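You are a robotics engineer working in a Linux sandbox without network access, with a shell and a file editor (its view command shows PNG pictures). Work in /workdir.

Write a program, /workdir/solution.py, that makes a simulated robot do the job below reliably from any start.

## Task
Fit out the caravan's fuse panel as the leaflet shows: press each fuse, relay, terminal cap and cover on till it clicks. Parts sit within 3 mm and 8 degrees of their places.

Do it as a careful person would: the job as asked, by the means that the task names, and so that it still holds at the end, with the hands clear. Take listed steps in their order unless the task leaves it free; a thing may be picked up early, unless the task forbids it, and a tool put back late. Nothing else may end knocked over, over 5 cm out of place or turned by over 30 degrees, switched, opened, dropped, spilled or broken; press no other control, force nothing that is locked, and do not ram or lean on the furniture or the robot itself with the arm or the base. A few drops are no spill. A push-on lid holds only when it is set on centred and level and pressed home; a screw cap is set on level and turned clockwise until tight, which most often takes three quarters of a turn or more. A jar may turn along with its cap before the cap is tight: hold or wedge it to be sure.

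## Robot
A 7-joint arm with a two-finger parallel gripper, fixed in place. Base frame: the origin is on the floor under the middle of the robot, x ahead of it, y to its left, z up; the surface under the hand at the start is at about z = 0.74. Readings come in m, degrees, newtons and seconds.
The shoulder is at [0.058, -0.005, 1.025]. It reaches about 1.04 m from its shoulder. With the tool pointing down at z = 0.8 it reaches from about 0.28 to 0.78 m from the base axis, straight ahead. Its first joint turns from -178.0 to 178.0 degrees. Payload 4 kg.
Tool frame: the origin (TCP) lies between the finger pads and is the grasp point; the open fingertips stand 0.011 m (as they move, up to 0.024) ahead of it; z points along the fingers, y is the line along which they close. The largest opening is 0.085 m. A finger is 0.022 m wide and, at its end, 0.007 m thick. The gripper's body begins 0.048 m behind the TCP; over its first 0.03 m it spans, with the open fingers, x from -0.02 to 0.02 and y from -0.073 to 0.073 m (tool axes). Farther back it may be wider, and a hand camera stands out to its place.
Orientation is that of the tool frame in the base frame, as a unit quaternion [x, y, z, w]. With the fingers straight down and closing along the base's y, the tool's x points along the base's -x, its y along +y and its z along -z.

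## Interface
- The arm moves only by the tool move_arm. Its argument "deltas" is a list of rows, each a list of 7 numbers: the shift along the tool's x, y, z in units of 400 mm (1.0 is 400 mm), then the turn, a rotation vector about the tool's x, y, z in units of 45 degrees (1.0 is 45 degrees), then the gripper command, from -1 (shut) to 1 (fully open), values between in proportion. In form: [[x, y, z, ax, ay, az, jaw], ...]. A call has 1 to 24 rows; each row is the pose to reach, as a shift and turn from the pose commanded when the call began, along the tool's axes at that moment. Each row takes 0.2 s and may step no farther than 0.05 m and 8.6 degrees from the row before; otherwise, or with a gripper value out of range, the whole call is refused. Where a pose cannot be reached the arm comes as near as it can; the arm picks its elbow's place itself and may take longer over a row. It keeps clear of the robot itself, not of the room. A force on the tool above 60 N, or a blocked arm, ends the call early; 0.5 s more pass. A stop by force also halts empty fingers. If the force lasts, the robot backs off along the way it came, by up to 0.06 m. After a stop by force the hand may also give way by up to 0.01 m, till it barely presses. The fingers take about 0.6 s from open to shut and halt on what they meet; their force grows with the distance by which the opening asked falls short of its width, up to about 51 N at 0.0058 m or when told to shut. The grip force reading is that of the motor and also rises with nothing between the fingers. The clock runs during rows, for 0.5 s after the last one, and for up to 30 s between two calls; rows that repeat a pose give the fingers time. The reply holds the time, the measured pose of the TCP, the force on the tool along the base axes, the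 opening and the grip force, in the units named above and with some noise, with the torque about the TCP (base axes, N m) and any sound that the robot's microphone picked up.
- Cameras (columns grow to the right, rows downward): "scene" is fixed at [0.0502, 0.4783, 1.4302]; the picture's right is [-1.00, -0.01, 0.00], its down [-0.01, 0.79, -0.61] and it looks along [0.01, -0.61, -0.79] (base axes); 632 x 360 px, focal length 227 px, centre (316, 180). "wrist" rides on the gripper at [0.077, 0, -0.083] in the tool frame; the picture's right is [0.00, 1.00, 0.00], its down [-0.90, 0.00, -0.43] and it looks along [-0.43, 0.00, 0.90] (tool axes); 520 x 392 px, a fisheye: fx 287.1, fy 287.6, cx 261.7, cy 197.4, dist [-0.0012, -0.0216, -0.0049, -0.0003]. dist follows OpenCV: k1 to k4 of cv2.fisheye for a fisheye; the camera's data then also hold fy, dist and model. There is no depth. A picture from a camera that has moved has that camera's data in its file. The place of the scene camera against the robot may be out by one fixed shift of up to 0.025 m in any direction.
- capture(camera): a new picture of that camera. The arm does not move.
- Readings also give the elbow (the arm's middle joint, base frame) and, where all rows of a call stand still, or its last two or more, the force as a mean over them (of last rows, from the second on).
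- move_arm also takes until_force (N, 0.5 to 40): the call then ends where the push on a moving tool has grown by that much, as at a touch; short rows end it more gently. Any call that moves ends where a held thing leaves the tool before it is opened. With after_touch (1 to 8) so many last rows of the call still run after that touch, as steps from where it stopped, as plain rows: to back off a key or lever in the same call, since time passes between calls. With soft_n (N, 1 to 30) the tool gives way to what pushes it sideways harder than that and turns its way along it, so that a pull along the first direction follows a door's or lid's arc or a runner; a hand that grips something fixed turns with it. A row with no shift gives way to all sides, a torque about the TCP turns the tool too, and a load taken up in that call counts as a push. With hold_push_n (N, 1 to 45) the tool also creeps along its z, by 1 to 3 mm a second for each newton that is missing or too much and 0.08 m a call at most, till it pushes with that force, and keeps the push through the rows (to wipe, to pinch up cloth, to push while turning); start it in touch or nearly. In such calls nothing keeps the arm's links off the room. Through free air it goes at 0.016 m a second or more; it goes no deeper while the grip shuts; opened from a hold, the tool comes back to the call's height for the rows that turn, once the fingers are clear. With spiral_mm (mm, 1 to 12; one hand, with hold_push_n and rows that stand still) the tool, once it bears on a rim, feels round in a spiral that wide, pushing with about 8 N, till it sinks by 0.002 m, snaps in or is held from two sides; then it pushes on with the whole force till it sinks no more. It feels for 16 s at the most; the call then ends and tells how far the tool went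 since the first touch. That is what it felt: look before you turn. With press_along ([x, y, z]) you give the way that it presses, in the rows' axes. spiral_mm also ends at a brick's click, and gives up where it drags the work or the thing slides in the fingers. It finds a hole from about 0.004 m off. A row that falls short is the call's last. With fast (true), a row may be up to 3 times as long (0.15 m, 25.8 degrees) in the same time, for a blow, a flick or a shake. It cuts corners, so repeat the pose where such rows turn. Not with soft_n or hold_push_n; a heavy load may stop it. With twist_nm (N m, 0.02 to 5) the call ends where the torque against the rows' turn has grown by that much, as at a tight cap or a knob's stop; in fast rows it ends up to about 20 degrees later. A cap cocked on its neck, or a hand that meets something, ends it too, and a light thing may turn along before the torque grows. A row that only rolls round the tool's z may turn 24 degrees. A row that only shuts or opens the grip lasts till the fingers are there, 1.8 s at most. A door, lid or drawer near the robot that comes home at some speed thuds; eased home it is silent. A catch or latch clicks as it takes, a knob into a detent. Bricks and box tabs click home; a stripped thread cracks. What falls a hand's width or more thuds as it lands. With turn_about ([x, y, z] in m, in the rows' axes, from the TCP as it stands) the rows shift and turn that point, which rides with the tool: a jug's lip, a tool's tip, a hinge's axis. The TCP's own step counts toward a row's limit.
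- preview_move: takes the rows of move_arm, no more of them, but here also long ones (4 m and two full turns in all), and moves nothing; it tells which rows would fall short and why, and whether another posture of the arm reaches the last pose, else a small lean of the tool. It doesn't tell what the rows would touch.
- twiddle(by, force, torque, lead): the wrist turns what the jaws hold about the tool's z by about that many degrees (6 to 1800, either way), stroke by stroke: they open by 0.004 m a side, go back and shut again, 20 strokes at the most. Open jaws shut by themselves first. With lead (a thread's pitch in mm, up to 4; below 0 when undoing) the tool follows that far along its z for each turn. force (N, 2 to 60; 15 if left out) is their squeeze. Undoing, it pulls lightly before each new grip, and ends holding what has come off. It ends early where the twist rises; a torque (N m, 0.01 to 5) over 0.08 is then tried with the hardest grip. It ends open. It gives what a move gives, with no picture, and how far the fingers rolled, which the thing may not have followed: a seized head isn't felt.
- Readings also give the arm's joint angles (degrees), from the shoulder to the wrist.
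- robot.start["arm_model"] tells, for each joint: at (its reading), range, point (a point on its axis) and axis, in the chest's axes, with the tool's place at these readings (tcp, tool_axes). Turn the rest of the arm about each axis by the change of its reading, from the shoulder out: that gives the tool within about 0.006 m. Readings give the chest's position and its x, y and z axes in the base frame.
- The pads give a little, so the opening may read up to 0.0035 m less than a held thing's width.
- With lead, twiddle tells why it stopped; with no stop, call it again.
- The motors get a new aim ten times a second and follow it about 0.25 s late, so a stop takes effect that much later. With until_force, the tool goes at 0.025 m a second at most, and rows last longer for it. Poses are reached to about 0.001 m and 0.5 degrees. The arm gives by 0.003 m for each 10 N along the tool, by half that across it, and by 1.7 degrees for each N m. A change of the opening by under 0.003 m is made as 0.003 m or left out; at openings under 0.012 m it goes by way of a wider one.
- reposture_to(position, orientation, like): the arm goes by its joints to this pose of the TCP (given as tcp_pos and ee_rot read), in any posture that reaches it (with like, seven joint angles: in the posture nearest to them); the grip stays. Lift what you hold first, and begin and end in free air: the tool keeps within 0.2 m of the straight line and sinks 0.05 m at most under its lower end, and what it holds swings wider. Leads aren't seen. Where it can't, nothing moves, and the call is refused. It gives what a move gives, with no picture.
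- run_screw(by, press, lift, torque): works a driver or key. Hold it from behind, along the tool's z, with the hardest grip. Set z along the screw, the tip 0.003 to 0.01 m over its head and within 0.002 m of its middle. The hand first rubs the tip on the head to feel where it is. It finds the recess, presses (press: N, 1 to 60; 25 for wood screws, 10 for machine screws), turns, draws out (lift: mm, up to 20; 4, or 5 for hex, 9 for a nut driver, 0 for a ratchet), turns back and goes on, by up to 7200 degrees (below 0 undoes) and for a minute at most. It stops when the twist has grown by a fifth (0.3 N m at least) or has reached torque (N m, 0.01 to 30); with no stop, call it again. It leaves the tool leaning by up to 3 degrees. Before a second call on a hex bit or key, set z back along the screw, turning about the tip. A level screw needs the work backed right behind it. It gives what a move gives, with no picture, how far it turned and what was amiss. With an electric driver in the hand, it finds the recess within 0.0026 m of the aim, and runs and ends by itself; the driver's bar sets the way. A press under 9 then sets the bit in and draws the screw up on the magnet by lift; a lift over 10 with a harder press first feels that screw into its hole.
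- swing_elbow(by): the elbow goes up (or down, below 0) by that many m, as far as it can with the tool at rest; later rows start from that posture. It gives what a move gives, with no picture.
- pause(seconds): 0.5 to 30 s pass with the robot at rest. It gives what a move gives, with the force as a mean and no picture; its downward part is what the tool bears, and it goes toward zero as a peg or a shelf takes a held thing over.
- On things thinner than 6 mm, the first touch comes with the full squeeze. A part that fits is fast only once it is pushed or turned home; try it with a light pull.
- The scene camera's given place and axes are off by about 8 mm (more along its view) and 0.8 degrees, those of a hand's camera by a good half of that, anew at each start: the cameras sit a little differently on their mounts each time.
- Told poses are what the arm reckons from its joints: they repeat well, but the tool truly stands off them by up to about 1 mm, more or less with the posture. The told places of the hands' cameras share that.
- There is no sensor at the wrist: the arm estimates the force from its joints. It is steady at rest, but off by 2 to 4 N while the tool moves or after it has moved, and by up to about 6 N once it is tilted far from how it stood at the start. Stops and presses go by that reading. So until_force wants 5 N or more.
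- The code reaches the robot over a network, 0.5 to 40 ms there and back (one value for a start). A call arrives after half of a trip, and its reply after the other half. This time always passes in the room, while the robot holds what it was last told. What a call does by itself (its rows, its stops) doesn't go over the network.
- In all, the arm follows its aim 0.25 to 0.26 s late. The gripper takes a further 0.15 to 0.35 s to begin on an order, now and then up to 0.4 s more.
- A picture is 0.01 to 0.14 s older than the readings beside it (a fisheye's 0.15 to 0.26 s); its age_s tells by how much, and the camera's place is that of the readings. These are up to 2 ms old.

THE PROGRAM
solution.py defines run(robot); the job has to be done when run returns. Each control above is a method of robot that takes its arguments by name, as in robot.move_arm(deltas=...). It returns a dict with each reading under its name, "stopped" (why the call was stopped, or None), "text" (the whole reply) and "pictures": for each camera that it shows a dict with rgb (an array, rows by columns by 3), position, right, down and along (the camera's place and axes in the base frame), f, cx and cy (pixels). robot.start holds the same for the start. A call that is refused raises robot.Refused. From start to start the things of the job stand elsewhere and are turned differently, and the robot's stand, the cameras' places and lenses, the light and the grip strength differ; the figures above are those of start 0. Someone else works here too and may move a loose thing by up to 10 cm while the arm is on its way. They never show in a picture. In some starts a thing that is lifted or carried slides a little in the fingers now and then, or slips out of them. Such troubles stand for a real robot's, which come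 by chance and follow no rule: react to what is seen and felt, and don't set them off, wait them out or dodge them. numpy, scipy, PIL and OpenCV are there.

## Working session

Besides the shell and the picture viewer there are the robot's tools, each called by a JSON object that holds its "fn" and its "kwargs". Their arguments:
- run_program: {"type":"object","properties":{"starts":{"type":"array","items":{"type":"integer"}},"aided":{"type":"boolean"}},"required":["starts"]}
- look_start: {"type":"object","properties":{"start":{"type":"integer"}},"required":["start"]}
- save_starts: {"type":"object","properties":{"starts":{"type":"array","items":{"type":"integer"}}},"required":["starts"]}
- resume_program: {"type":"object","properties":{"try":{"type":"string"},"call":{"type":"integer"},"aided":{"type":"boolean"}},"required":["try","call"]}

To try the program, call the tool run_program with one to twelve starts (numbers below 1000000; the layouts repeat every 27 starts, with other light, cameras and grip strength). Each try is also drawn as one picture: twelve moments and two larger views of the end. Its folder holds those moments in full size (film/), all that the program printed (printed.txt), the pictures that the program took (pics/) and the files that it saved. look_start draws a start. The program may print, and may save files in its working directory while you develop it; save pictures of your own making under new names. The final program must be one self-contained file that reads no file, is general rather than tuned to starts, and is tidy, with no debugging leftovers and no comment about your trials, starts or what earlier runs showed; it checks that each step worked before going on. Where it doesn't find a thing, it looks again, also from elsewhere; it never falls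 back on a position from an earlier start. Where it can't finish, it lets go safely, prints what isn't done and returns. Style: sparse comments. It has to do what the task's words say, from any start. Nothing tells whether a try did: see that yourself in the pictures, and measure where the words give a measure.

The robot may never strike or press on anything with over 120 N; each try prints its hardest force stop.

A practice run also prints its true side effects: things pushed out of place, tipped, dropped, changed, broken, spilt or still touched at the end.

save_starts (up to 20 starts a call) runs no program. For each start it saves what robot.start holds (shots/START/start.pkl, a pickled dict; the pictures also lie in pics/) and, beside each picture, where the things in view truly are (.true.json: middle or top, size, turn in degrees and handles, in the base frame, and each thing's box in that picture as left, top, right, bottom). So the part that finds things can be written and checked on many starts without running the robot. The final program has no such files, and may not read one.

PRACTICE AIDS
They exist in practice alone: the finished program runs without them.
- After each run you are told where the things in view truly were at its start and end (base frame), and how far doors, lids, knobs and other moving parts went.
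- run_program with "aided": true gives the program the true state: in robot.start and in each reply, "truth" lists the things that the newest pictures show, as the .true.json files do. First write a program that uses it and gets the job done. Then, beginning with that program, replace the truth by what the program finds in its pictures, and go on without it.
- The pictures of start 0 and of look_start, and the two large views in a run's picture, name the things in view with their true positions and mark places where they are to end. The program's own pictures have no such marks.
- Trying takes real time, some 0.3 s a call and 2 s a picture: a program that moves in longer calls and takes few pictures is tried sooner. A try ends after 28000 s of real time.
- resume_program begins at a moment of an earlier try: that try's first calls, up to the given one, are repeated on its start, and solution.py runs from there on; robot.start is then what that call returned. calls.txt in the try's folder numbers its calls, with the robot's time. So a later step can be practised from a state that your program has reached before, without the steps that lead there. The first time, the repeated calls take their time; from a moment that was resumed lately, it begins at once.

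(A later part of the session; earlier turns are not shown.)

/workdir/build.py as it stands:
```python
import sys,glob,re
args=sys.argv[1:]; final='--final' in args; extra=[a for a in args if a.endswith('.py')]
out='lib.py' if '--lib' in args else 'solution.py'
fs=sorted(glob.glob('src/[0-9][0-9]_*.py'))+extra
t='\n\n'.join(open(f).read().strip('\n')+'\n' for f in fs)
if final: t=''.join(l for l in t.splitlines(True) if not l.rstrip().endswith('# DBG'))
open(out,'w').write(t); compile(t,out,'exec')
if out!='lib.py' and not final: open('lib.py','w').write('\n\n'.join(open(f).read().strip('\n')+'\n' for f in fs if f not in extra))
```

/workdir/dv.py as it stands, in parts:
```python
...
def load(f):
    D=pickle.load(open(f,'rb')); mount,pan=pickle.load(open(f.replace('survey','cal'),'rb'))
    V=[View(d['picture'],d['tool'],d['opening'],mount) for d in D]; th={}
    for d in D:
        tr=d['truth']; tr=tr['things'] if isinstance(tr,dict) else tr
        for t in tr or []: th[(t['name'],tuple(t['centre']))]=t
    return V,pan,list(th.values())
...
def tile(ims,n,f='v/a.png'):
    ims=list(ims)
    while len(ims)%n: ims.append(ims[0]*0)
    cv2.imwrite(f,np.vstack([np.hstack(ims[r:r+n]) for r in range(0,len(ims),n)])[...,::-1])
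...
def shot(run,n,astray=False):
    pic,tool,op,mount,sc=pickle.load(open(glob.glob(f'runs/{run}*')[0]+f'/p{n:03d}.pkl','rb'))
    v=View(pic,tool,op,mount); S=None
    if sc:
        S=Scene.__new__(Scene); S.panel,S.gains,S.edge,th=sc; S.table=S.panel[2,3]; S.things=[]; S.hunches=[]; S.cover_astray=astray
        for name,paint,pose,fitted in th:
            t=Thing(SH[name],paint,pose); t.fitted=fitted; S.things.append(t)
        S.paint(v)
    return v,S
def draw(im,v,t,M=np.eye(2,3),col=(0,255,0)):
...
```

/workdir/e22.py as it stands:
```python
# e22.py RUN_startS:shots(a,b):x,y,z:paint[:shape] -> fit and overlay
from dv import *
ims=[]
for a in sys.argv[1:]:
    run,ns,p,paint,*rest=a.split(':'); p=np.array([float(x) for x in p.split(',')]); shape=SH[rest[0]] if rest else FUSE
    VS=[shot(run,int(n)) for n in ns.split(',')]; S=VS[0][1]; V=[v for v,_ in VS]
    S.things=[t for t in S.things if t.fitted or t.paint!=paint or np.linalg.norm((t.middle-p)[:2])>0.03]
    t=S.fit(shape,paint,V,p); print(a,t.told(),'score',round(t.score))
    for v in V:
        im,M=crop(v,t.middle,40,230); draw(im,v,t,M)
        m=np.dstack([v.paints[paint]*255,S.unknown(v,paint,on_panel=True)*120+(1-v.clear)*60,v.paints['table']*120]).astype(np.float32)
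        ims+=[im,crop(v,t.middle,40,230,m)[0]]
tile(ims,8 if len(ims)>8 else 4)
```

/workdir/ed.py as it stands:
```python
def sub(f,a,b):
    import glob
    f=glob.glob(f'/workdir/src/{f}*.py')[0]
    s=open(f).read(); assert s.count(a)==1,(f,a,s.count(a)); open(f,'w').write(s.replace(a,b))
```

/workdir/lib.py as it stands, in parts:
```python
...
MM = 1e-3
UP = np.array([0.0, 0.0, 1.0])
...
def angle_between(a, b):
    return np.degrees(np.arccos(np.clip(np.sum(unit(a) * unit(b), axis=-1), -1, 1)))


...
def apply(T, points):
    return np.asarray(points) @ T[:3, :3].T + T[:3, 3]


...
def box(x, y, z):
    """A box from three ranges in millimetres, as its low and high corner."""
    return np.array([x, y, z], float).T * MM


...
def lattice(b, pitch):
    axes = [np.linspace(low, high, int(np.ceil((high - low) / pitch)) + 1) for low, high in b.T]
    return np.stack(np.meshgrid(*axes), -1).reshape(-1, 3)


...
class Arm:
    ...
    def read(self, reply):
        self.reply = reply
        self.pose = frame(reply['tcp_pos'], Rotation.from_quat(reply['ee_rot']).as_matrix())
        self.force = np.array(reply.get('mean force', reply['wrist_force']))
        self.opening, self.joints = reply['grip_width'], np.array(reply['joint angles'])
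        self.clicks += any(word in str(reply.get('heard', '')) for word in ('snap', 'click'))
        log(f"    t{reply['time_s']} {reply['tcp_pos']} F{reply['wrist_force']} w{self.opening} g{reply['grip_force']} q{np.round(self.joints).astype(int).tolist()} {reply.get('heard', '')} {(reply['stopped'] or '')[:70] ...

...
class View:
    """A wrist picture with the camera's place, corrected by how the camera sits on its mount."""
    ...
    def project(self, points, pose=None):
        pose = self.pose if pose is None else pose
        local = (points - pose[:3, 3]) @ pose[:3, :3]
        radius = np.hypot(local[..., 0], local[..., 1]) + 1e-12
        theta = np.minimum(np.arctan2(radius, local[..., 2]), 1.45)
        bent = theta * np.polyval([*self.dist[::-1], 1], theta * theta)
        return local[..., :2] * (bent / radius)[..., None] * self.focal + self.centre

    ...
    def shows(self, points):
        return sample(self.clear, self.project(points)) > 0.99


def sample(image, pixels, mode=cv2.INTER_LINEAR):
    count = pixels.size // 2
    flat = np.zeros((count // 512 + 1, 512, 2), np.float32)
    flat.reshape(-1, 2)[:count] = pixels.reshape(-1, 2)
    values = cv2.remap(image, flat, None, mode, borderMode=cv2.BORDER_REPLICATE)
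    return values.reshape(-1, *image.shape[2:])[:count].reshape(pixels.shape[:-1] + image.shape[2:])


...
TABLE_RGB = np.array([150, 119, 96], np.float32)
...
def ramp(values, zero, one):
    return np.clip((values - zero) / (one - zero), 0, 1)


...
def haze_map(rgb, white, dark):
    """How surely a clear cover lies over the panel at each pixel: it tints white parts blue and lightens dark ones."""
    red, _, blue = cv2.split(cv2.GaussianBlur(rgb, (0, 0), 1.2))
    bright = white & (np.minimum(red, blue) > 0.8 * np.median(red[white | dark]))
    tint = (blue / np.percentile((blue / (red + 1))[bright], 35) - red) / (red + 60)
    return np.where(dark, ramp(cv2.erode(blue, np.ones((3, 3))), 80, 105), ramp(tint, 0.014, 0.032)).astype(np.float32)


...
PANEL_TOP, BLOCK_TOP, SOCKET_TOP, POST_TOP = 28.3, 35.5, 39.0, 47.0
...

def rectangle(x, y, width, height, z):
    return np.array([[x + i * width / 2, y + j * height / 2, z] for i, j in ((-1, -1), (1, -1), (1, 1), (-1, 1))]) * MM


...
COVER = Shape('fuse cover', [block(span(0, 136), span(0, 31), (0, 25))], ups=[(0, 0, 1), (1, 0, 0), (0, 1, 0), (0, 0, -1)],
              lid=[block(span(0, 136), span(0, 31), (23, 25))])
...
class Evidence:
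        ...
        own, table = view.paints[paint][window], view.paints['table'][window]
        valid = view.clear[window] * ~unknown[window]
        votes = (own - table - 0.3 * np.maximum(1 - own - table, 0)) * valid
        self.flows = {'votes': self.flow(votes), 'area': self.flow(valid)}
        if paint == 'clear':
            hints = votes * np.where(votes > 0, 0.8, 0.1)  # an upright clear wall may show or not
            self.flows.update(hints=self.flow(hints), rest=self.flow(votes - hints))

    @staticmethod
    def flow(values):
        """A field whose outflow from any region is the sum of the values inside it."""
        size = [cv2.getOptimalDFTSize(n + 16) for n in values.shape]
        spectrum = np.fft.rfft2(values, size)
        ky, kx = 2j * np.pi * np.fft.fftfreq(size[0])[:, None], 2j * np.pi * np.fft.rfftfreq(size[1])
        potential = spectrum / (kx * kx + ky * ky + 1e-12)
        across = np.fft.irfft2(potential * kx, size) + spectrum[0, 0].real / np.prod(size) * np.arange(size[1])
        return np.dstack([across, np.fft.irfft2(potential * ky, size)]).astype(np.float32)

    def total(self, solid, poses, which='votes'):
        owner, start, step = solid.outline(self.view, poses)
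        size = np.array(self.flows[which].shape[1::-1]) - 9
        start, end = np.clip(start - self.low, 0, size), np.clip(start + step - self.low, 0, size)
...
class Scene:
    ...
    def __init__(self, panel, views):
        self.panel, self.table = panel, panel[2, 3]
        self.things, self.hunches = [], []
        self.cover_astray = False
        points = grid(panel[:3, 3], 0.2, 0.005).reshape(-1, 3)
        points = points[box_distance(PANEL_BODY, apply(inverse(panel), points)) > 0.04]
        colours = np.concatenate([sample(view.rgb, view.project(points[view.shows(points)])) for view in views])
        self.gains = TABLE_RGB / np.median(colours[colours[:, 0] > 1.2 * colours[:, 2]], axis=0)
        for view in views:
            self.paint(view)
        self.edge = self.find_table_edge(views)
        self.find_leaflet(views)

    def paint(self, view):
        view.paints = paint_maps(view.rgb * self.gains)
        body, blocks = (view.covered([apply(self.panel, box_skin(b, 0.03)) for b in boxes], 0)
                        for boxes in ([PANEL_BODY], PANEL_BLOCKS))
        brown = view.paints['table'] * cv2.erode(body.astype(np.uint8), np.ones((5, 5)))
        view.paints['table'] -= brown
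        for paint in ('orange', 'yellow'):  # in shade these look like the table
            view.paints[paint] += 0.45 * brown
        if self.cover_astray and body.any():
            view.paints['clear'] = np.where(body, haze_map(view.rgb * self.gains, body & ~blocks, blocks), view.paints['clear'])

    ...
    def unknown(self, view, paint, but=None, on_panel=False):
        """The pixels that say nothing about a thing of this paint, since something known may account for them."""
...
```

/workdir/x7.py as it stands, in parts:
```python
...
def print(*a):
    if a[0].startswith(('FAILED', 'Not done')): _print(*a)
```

View /workdir/v/a.png

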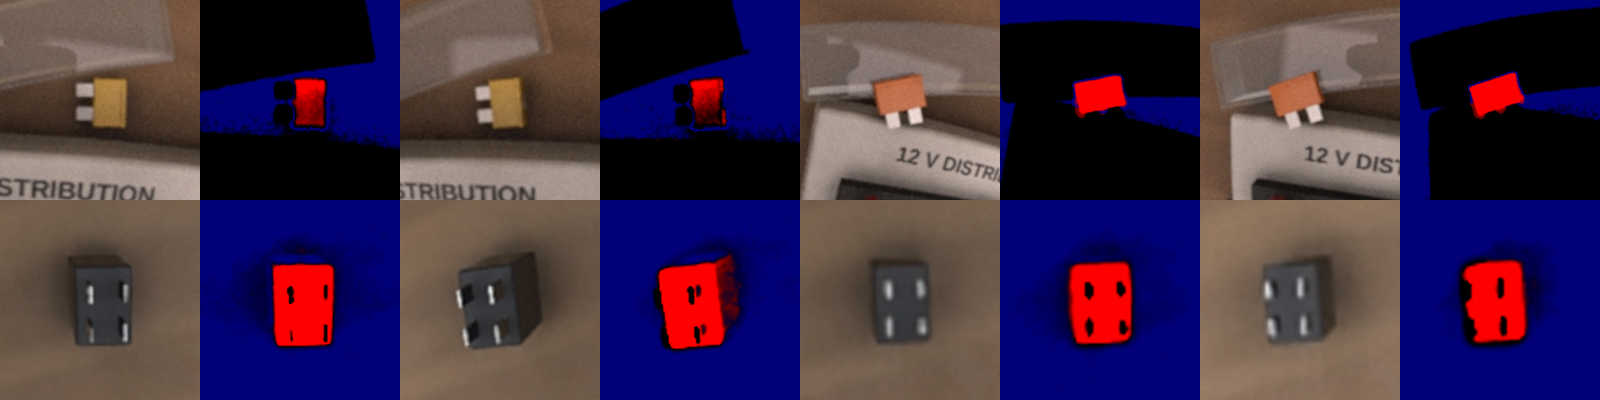

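```bash
cd /workdir && grep -n -B8 -A1 "passed i" runs/027_start40/log.txt | grep -v "ended early" | cut -c1-140; cat > e27.py <<'E'
from dv import *
ims=[]
for a in sys.argv[1:]:
    r,n=a.split(':'); v,S=shot(r,int(n),True); S.things=[t for t in S.things if t.fitted or t.paint!='clear']
    u=S.unknown(v,'clear'); m=np.dstack([v.paints['clear']*255*~u*v.clear,u*70+(1-v.clear)*40,v.paints['table']*120]).astype(np.float32)
    ims+=[cv2.resize(x.clip(0,255).astype(np.uint8),(390,294)) for x in (v.rgb,m)]
tile(ims,4)
E
python3 e27.py 027_start18:148 027_start18:149 027_start39:264 027_start39:265 027_start1:98 027_start1:100; grep -n "picture 9[789]\|picture 10[01]" -A1 runs/027_start1/log.txt | cut -c1-130
```

```text
483-    t175.9 [0.5632, 0.2783, 0.8213] F[-0.2, 0.7, -0.7] w0.0288 g0.1 q[31, 48, 5, 76, -4, 56, -21]  
484-   picture 31
485-   refit orange fuse at [0.5554 0.278  0.7426] yaw -82.4 up [1.   0.   0.05] q 0.76 n 564 moved [-1.1187  0.3947  0.    ]
486-  grasp fuse to stage cost 7.7 axis 2 lean 3 roll -21 [0.5644 0.278  0.7652] 0.0285 True
487-    t177.9 [0.5645, 0.2784, 0.7767] F[0.7, 0.4, 0.3] w0.0288 g0.1 q[28, 52, 2, 78, -6, 50, -16]  
488-    t179.7 [0.5645, 0.2779, 0.7651] F[-0.9, 1.5, 0.9] w0.0288 g0.0 q[28, 52, 2, 79, -6, 48, -16]  stopped in row 4: the force on the too
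490-   height at grasp -0.1274
491:    t180.9 [0.5658, 0.2805, 0.7694] F[0.6, 1.5, 3.3] w0.0 g41.8 q[28, 52, 2, 78, -6, 49, -16]  stopped in row 1: the force on the tool p
--
1193-    t760.7 [0.5515, 0.0848, 0.8487] F[-1.8, 0.6, -1.4] w0.0357 g0.1 q[24, 39, 24, 92, -19, 53, 6]  
1194-   picture 90
1195-   refit yellow fuse at [0.5475 0.0858 0.7709] yaw 116.4 up [1.   0.   0.05] q 0.75 n 623 moved [-0.6918  0.2974  0.    ]
1196-  grasp lump to stage cost 0.8 axis 1 lean 0 roll -10 [0.551  0.0848 0.7923] 0.03529 True
1197-    t764.3 [0.5517, 0.0843, 0.8036] F[-1.5, 1.5, 0.3] w0.0357 g0.1 q[23, 43, 22, 94, -20, 47, 8]  
1198-    t765.9 [0.5513, 0.0845, 0.7915] F[0.0, 2.2, 1.1] w0.0357 g0.0 q[23, 44, 21, 95, -21, 45, 8]  stopped in row 4: the force on the too
1200-   height at grasp -0.7571
1201:    t767.3 [0.5531, 0.0851, 0.7958] F[-0.3, 0.4, -0.1] w0.0 g42.2 q[23, 44, 22, 95, -21, 46, 8]  stopped in row 1: the force on the too
1372:   picture 97
1373-    rejected clear []
--
1619:   picture 98
1620-    t634.6 [0.5293, -0.1745, 0.8146] F[-2.2, -1.5, 0.6] w0.0847 g0.0 q[-10, 41, 17, 94, -15, 47, 8]  
1621:   picture 99
1622-    rejected orange [([0.564, -0.228, 0.746], np.float64(0.11))]
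--
1625:   picture 100
1626-    t637.2 [0.5009, -0.2375, 0.8147] F[0.0, -1.2, -0.7] w0.0847 g0.1 q[-19, 41, 16, 94, -14, 47, 16]  
1627:   picture 101
1628-    rejected orange []
```

View /workdir/v/a.png

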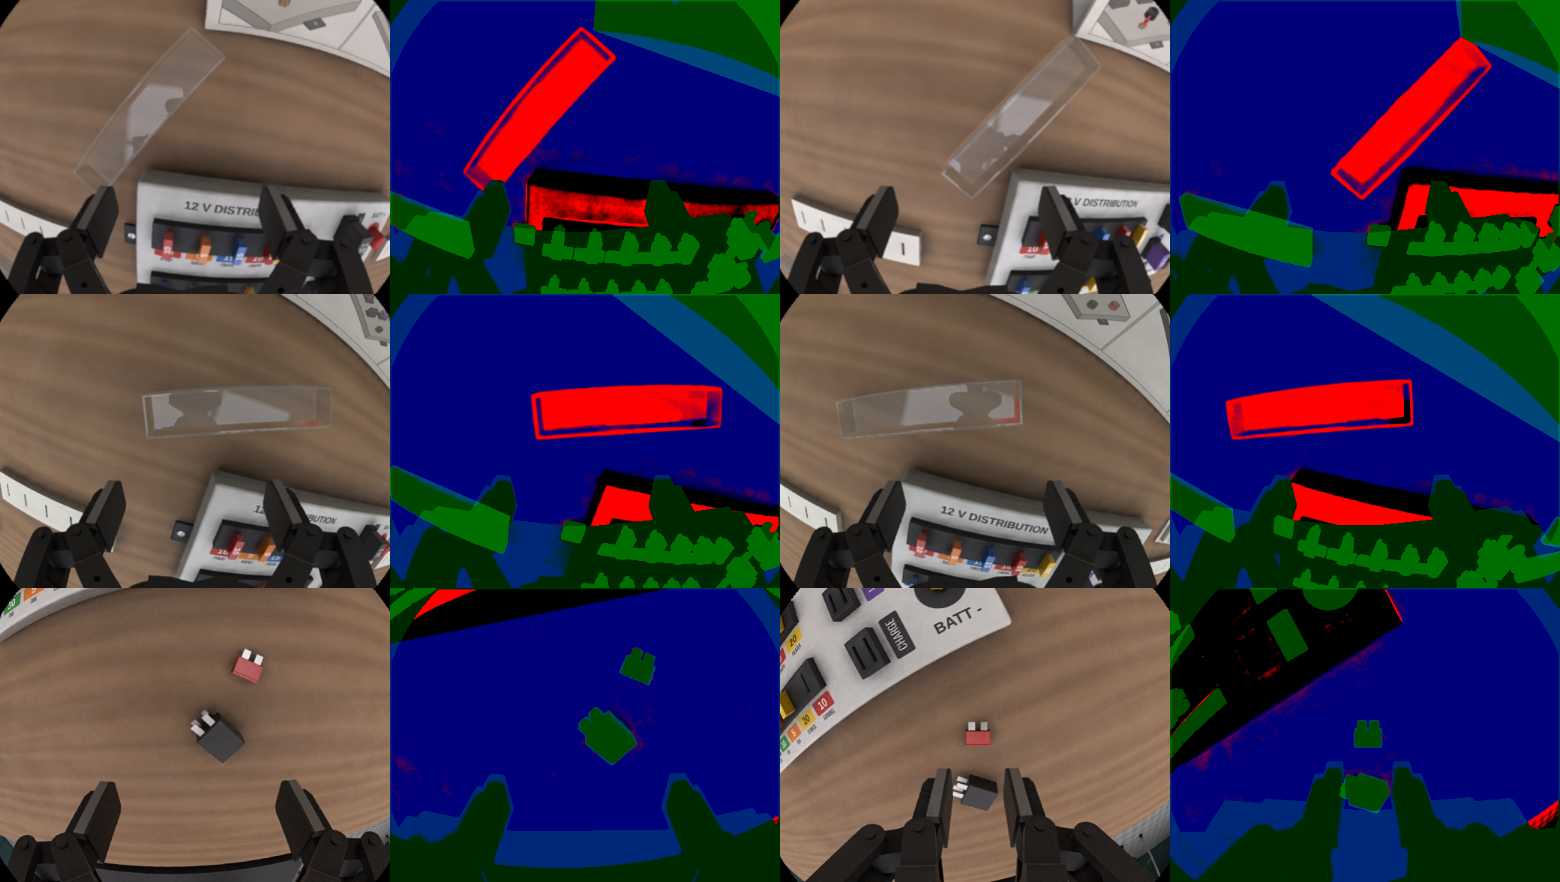

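```bash
cd /workdir && python3 - <<'E'
from ed import sub
s=open('dv.py').read().replace("glob.glob(f'runs/{run}*')[0]+f'/p{n:03d}.pkl'","f'runs/{run}/p{n:03d}.pkl'").replace("        S.paint(v)\n","        S.white=white(run,S); S.paint(v)\n")
s+='''
W={}
def white(run,S):
    if run not in W:
        V=[]
        for n in range(2,16):
            pic,tool,op,_,_=pickle.load(open(f'runs/{run}/p{n:03d}.pkl','rb')); V.append(View(pic,tool,op,pickle.load(open(f'runs/{run}/p017.pkl','rb'))[3]))
        W[run]=S.colour(V,apply(S.panel,BARE_PANEL))*S.gains
    return W[run]
'''
open('dv.py','w').write(s)
sub('30','''

def rectangle(''','''BARE_PANEL = lattice(box((-110, 20), (-12, -6), (PANEL_TOP, PANEL_TOP)), 4 * MM)


def rectangle(''')
sub('50','''        colours = np.concatenate([sample(view.rgb, view.project(points[view.shows(points)])) for view in views])
        self.gains = TABLE_RGB / np.median(colours[colours[:, 0] > 1.2 * colours[:, 2]], axis=0)
''','''        self.gains = TABLE_RGB / self.colour(views, points, 1.2)
        self.white = self.gains * self.colour(views, apply(panel, BARE_PANEL))
''')
sub('50','''    def paint(self, view):''','''    @staticmethod
    def colour(views, points, least_warmth=0.0):
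        colours = np.concatenate([sample(view.rgb, view.project(points[view.shows(points)])) for view in views])
        return np.median(colours[colours[:, 0] > least_warmth * colours[:, 2]], axis=0)

    def paint(self, view):''')
sub('50','''        if self.cover_astray and body.any():
            view.paints['clear'] = np.where(body, haze_map(view.rgb * self.gains, body & ~blocks, blocks), view.paints['clear'])''',
'''        if self.cover_astray:
            view.paints['clear'][body] = haze_map(view.rgb * self.gains, self.white, blocks)[body]''')
sub('25','''    bright = white & (np.minimum(red, blue) > 0.8 * np.median(red[white | dark]))
    tint = (blue / np.percentile((blue / (red + 1))[bright], 35) - red) / (red + 60)
    return np.where(dark, ramp(cv2.erode(blue, np.ones((3, 3))), 80, 105), ramp(tint, 0.014, 0.032)).astype(np.float32)''',
'''    tint = (blue * white[0] / white[2] - red) / (red + 60)
    return np.where(dark, ramp(cv2.erode(blue, np.ones((3, 3))), 80, 105), ramp(tint, 0.014, 0.032))''')
E
python3 build.py --lib; cat > e28.py <<'E'
# tint of the bare panel, per view, against the survey's white
from dv import *
for d in sorted(glob.glob('runs/026_start*')):
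    run=d[5:]; N=len(glob.glob(d+'/p*.pkl')); out=[]
    for n in range(17,N,2):
        v,S=shot(run,n)
        for pts in (BARE_PANEL,lattice(box((-125,20),(58,66),(PANEL_TOP,PANEL_TOP)),4*MM),lattice(box((16,36),(-55,55),(PANEL_TOP,PANEL_TOP)),4*MM)):
            p=apply(S.panel,pts); p=p[v.shows(p)]
            if len(p)>60 and angle_between(v.eye-p.mean(0),UP)<55 and not any(t.fitted and t.shape is COVER for t in S.things):
                c=np.median(sample(v.rgb,v.project(p)),0)*S.gains; out.append((c[2]*S.white[0]/S.white[2]-c[0])/(c[0]+60))
    print(run,S.white.round(),len(out),np.percentile(out,[0,10,50,90,100]).round(3))
E
python3 e28.py; python3 e22.py 027_start1:98,99:0.565,-0.228,0.74:orange 027_start1:100,101:0.565,-0.228,0.74:orange 027_start39:163,164:0.384,-0.085,0.74:black:relay "027_start39:163,164:0.384,-0.085,0.74:black:terminal cap" "027_start39:165,166:0.384,-0.085,0.74:black:relay" "027_start39:165,166:0.384,-0.085,0.74:black:terminal cap" | cut -d' ' -f2-
```

```text
orange fuse at [ 0.5637 -0.2277  0.7492] yaw 133.2 up [ 0.  0. -1.] q 0.11 n 1076 score 82
orange fuse at [ 0.6297 -0.1765  0.7426] yaw 12.7 up [1.   0.   0.05] q nan n -0 score 0
black relay at [ 0.3835 -0.085   0.7575] yaw 75.6 up [ 0.  0. -1.] q 0.61 n 3797 score 2304
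cap black terminal cap at [ 0.3843 -0.0853  0.7609] yaw -98.9 up [ 0.98 -0.21 -0.02] q 0.78 n 3269 score 2549
black relay at [ 0.3837 -0.0846  0.7575] yaw 73.5 up [ 0.  0. -1.] q 0.64 n 1255 score 830
cap black terminal cap at [ 0.3838 -0.0847  0.76  ] yaw -134.2 up [ 0.97  0.21 -0.12] q 0.73 n 1184 score 864Traceback (most recent call last):
  File "/workdir/e28.py", line 6, in <module>
    v,S=shot(run,n)
        ~~~~^^^^^^^
  File "/workdir/dv.py", line 27, in shot
    t=Thing(SH[name],paint,pose); t.fitted=fitted; S.things.append(t)
            ~~^^^^^^
KeyError: 'lump'
```

View /workdir/v/a.png

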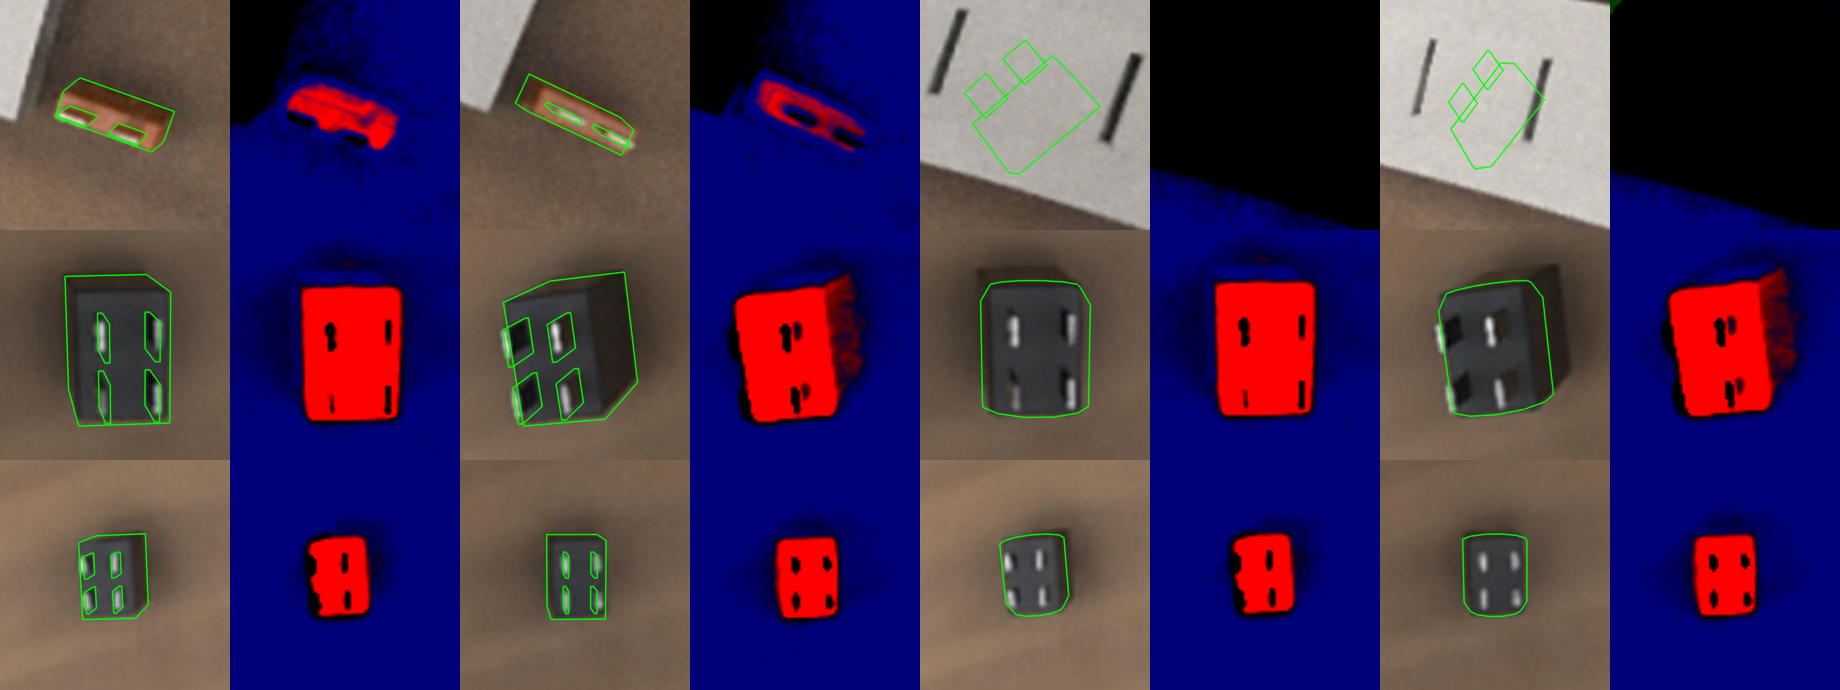

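```bash
cd /workdir && ls && wc -l src/*
```

```text
Q0.pkl
ba.py
ba2.py
build.py
cal0.npy
cal0.pkl
crop.py
ctx.py
dev0.py
dv.py
e1.py
e10.py
e11.py
e12.py
e13.py
e14.py
e15.py
e16.py
e17.py
e18.py
e19.py
e2.py
e20.py
e21.py
e22.py
e23.py
e24.py
e25.py
e26.py
e27.py
e28.py
e3.py
e4.py
e5.py
e6.py
e7.py
e8.py
e9.py
ed.py
hv.py
lg.py
lg2.py
lib.py
lst.py
mkres.py
mont.py
o1.txt
o2.txt
obs.npy
or1.py
pics
runs
seg.py
shots
sl.py
solution.py
src
src_019
src_023
src_026
start0
sv.py
t1.py
t2.py
t3.py
t4.py
t5.py
t5h.py
t6.py
t7.py
t8.py
t9.py
v
x1.py
x2.py
x3.py
x4.py
x5.py
x6.py
x7.py
xr.py
zoom.py
  138 src/00_geometry.py
  178 src/10_arm.py
   98 src/20_camera.py
   35 src/25_paint.py
  145 src/30_panel.py
  144 src/40_shapes.py
  331 src/50_scene.py
  275 src/60_planning.py
  386 src/70_job.py
   33 src/xbase.py
   50 src/xkin.py
 1813 total
```

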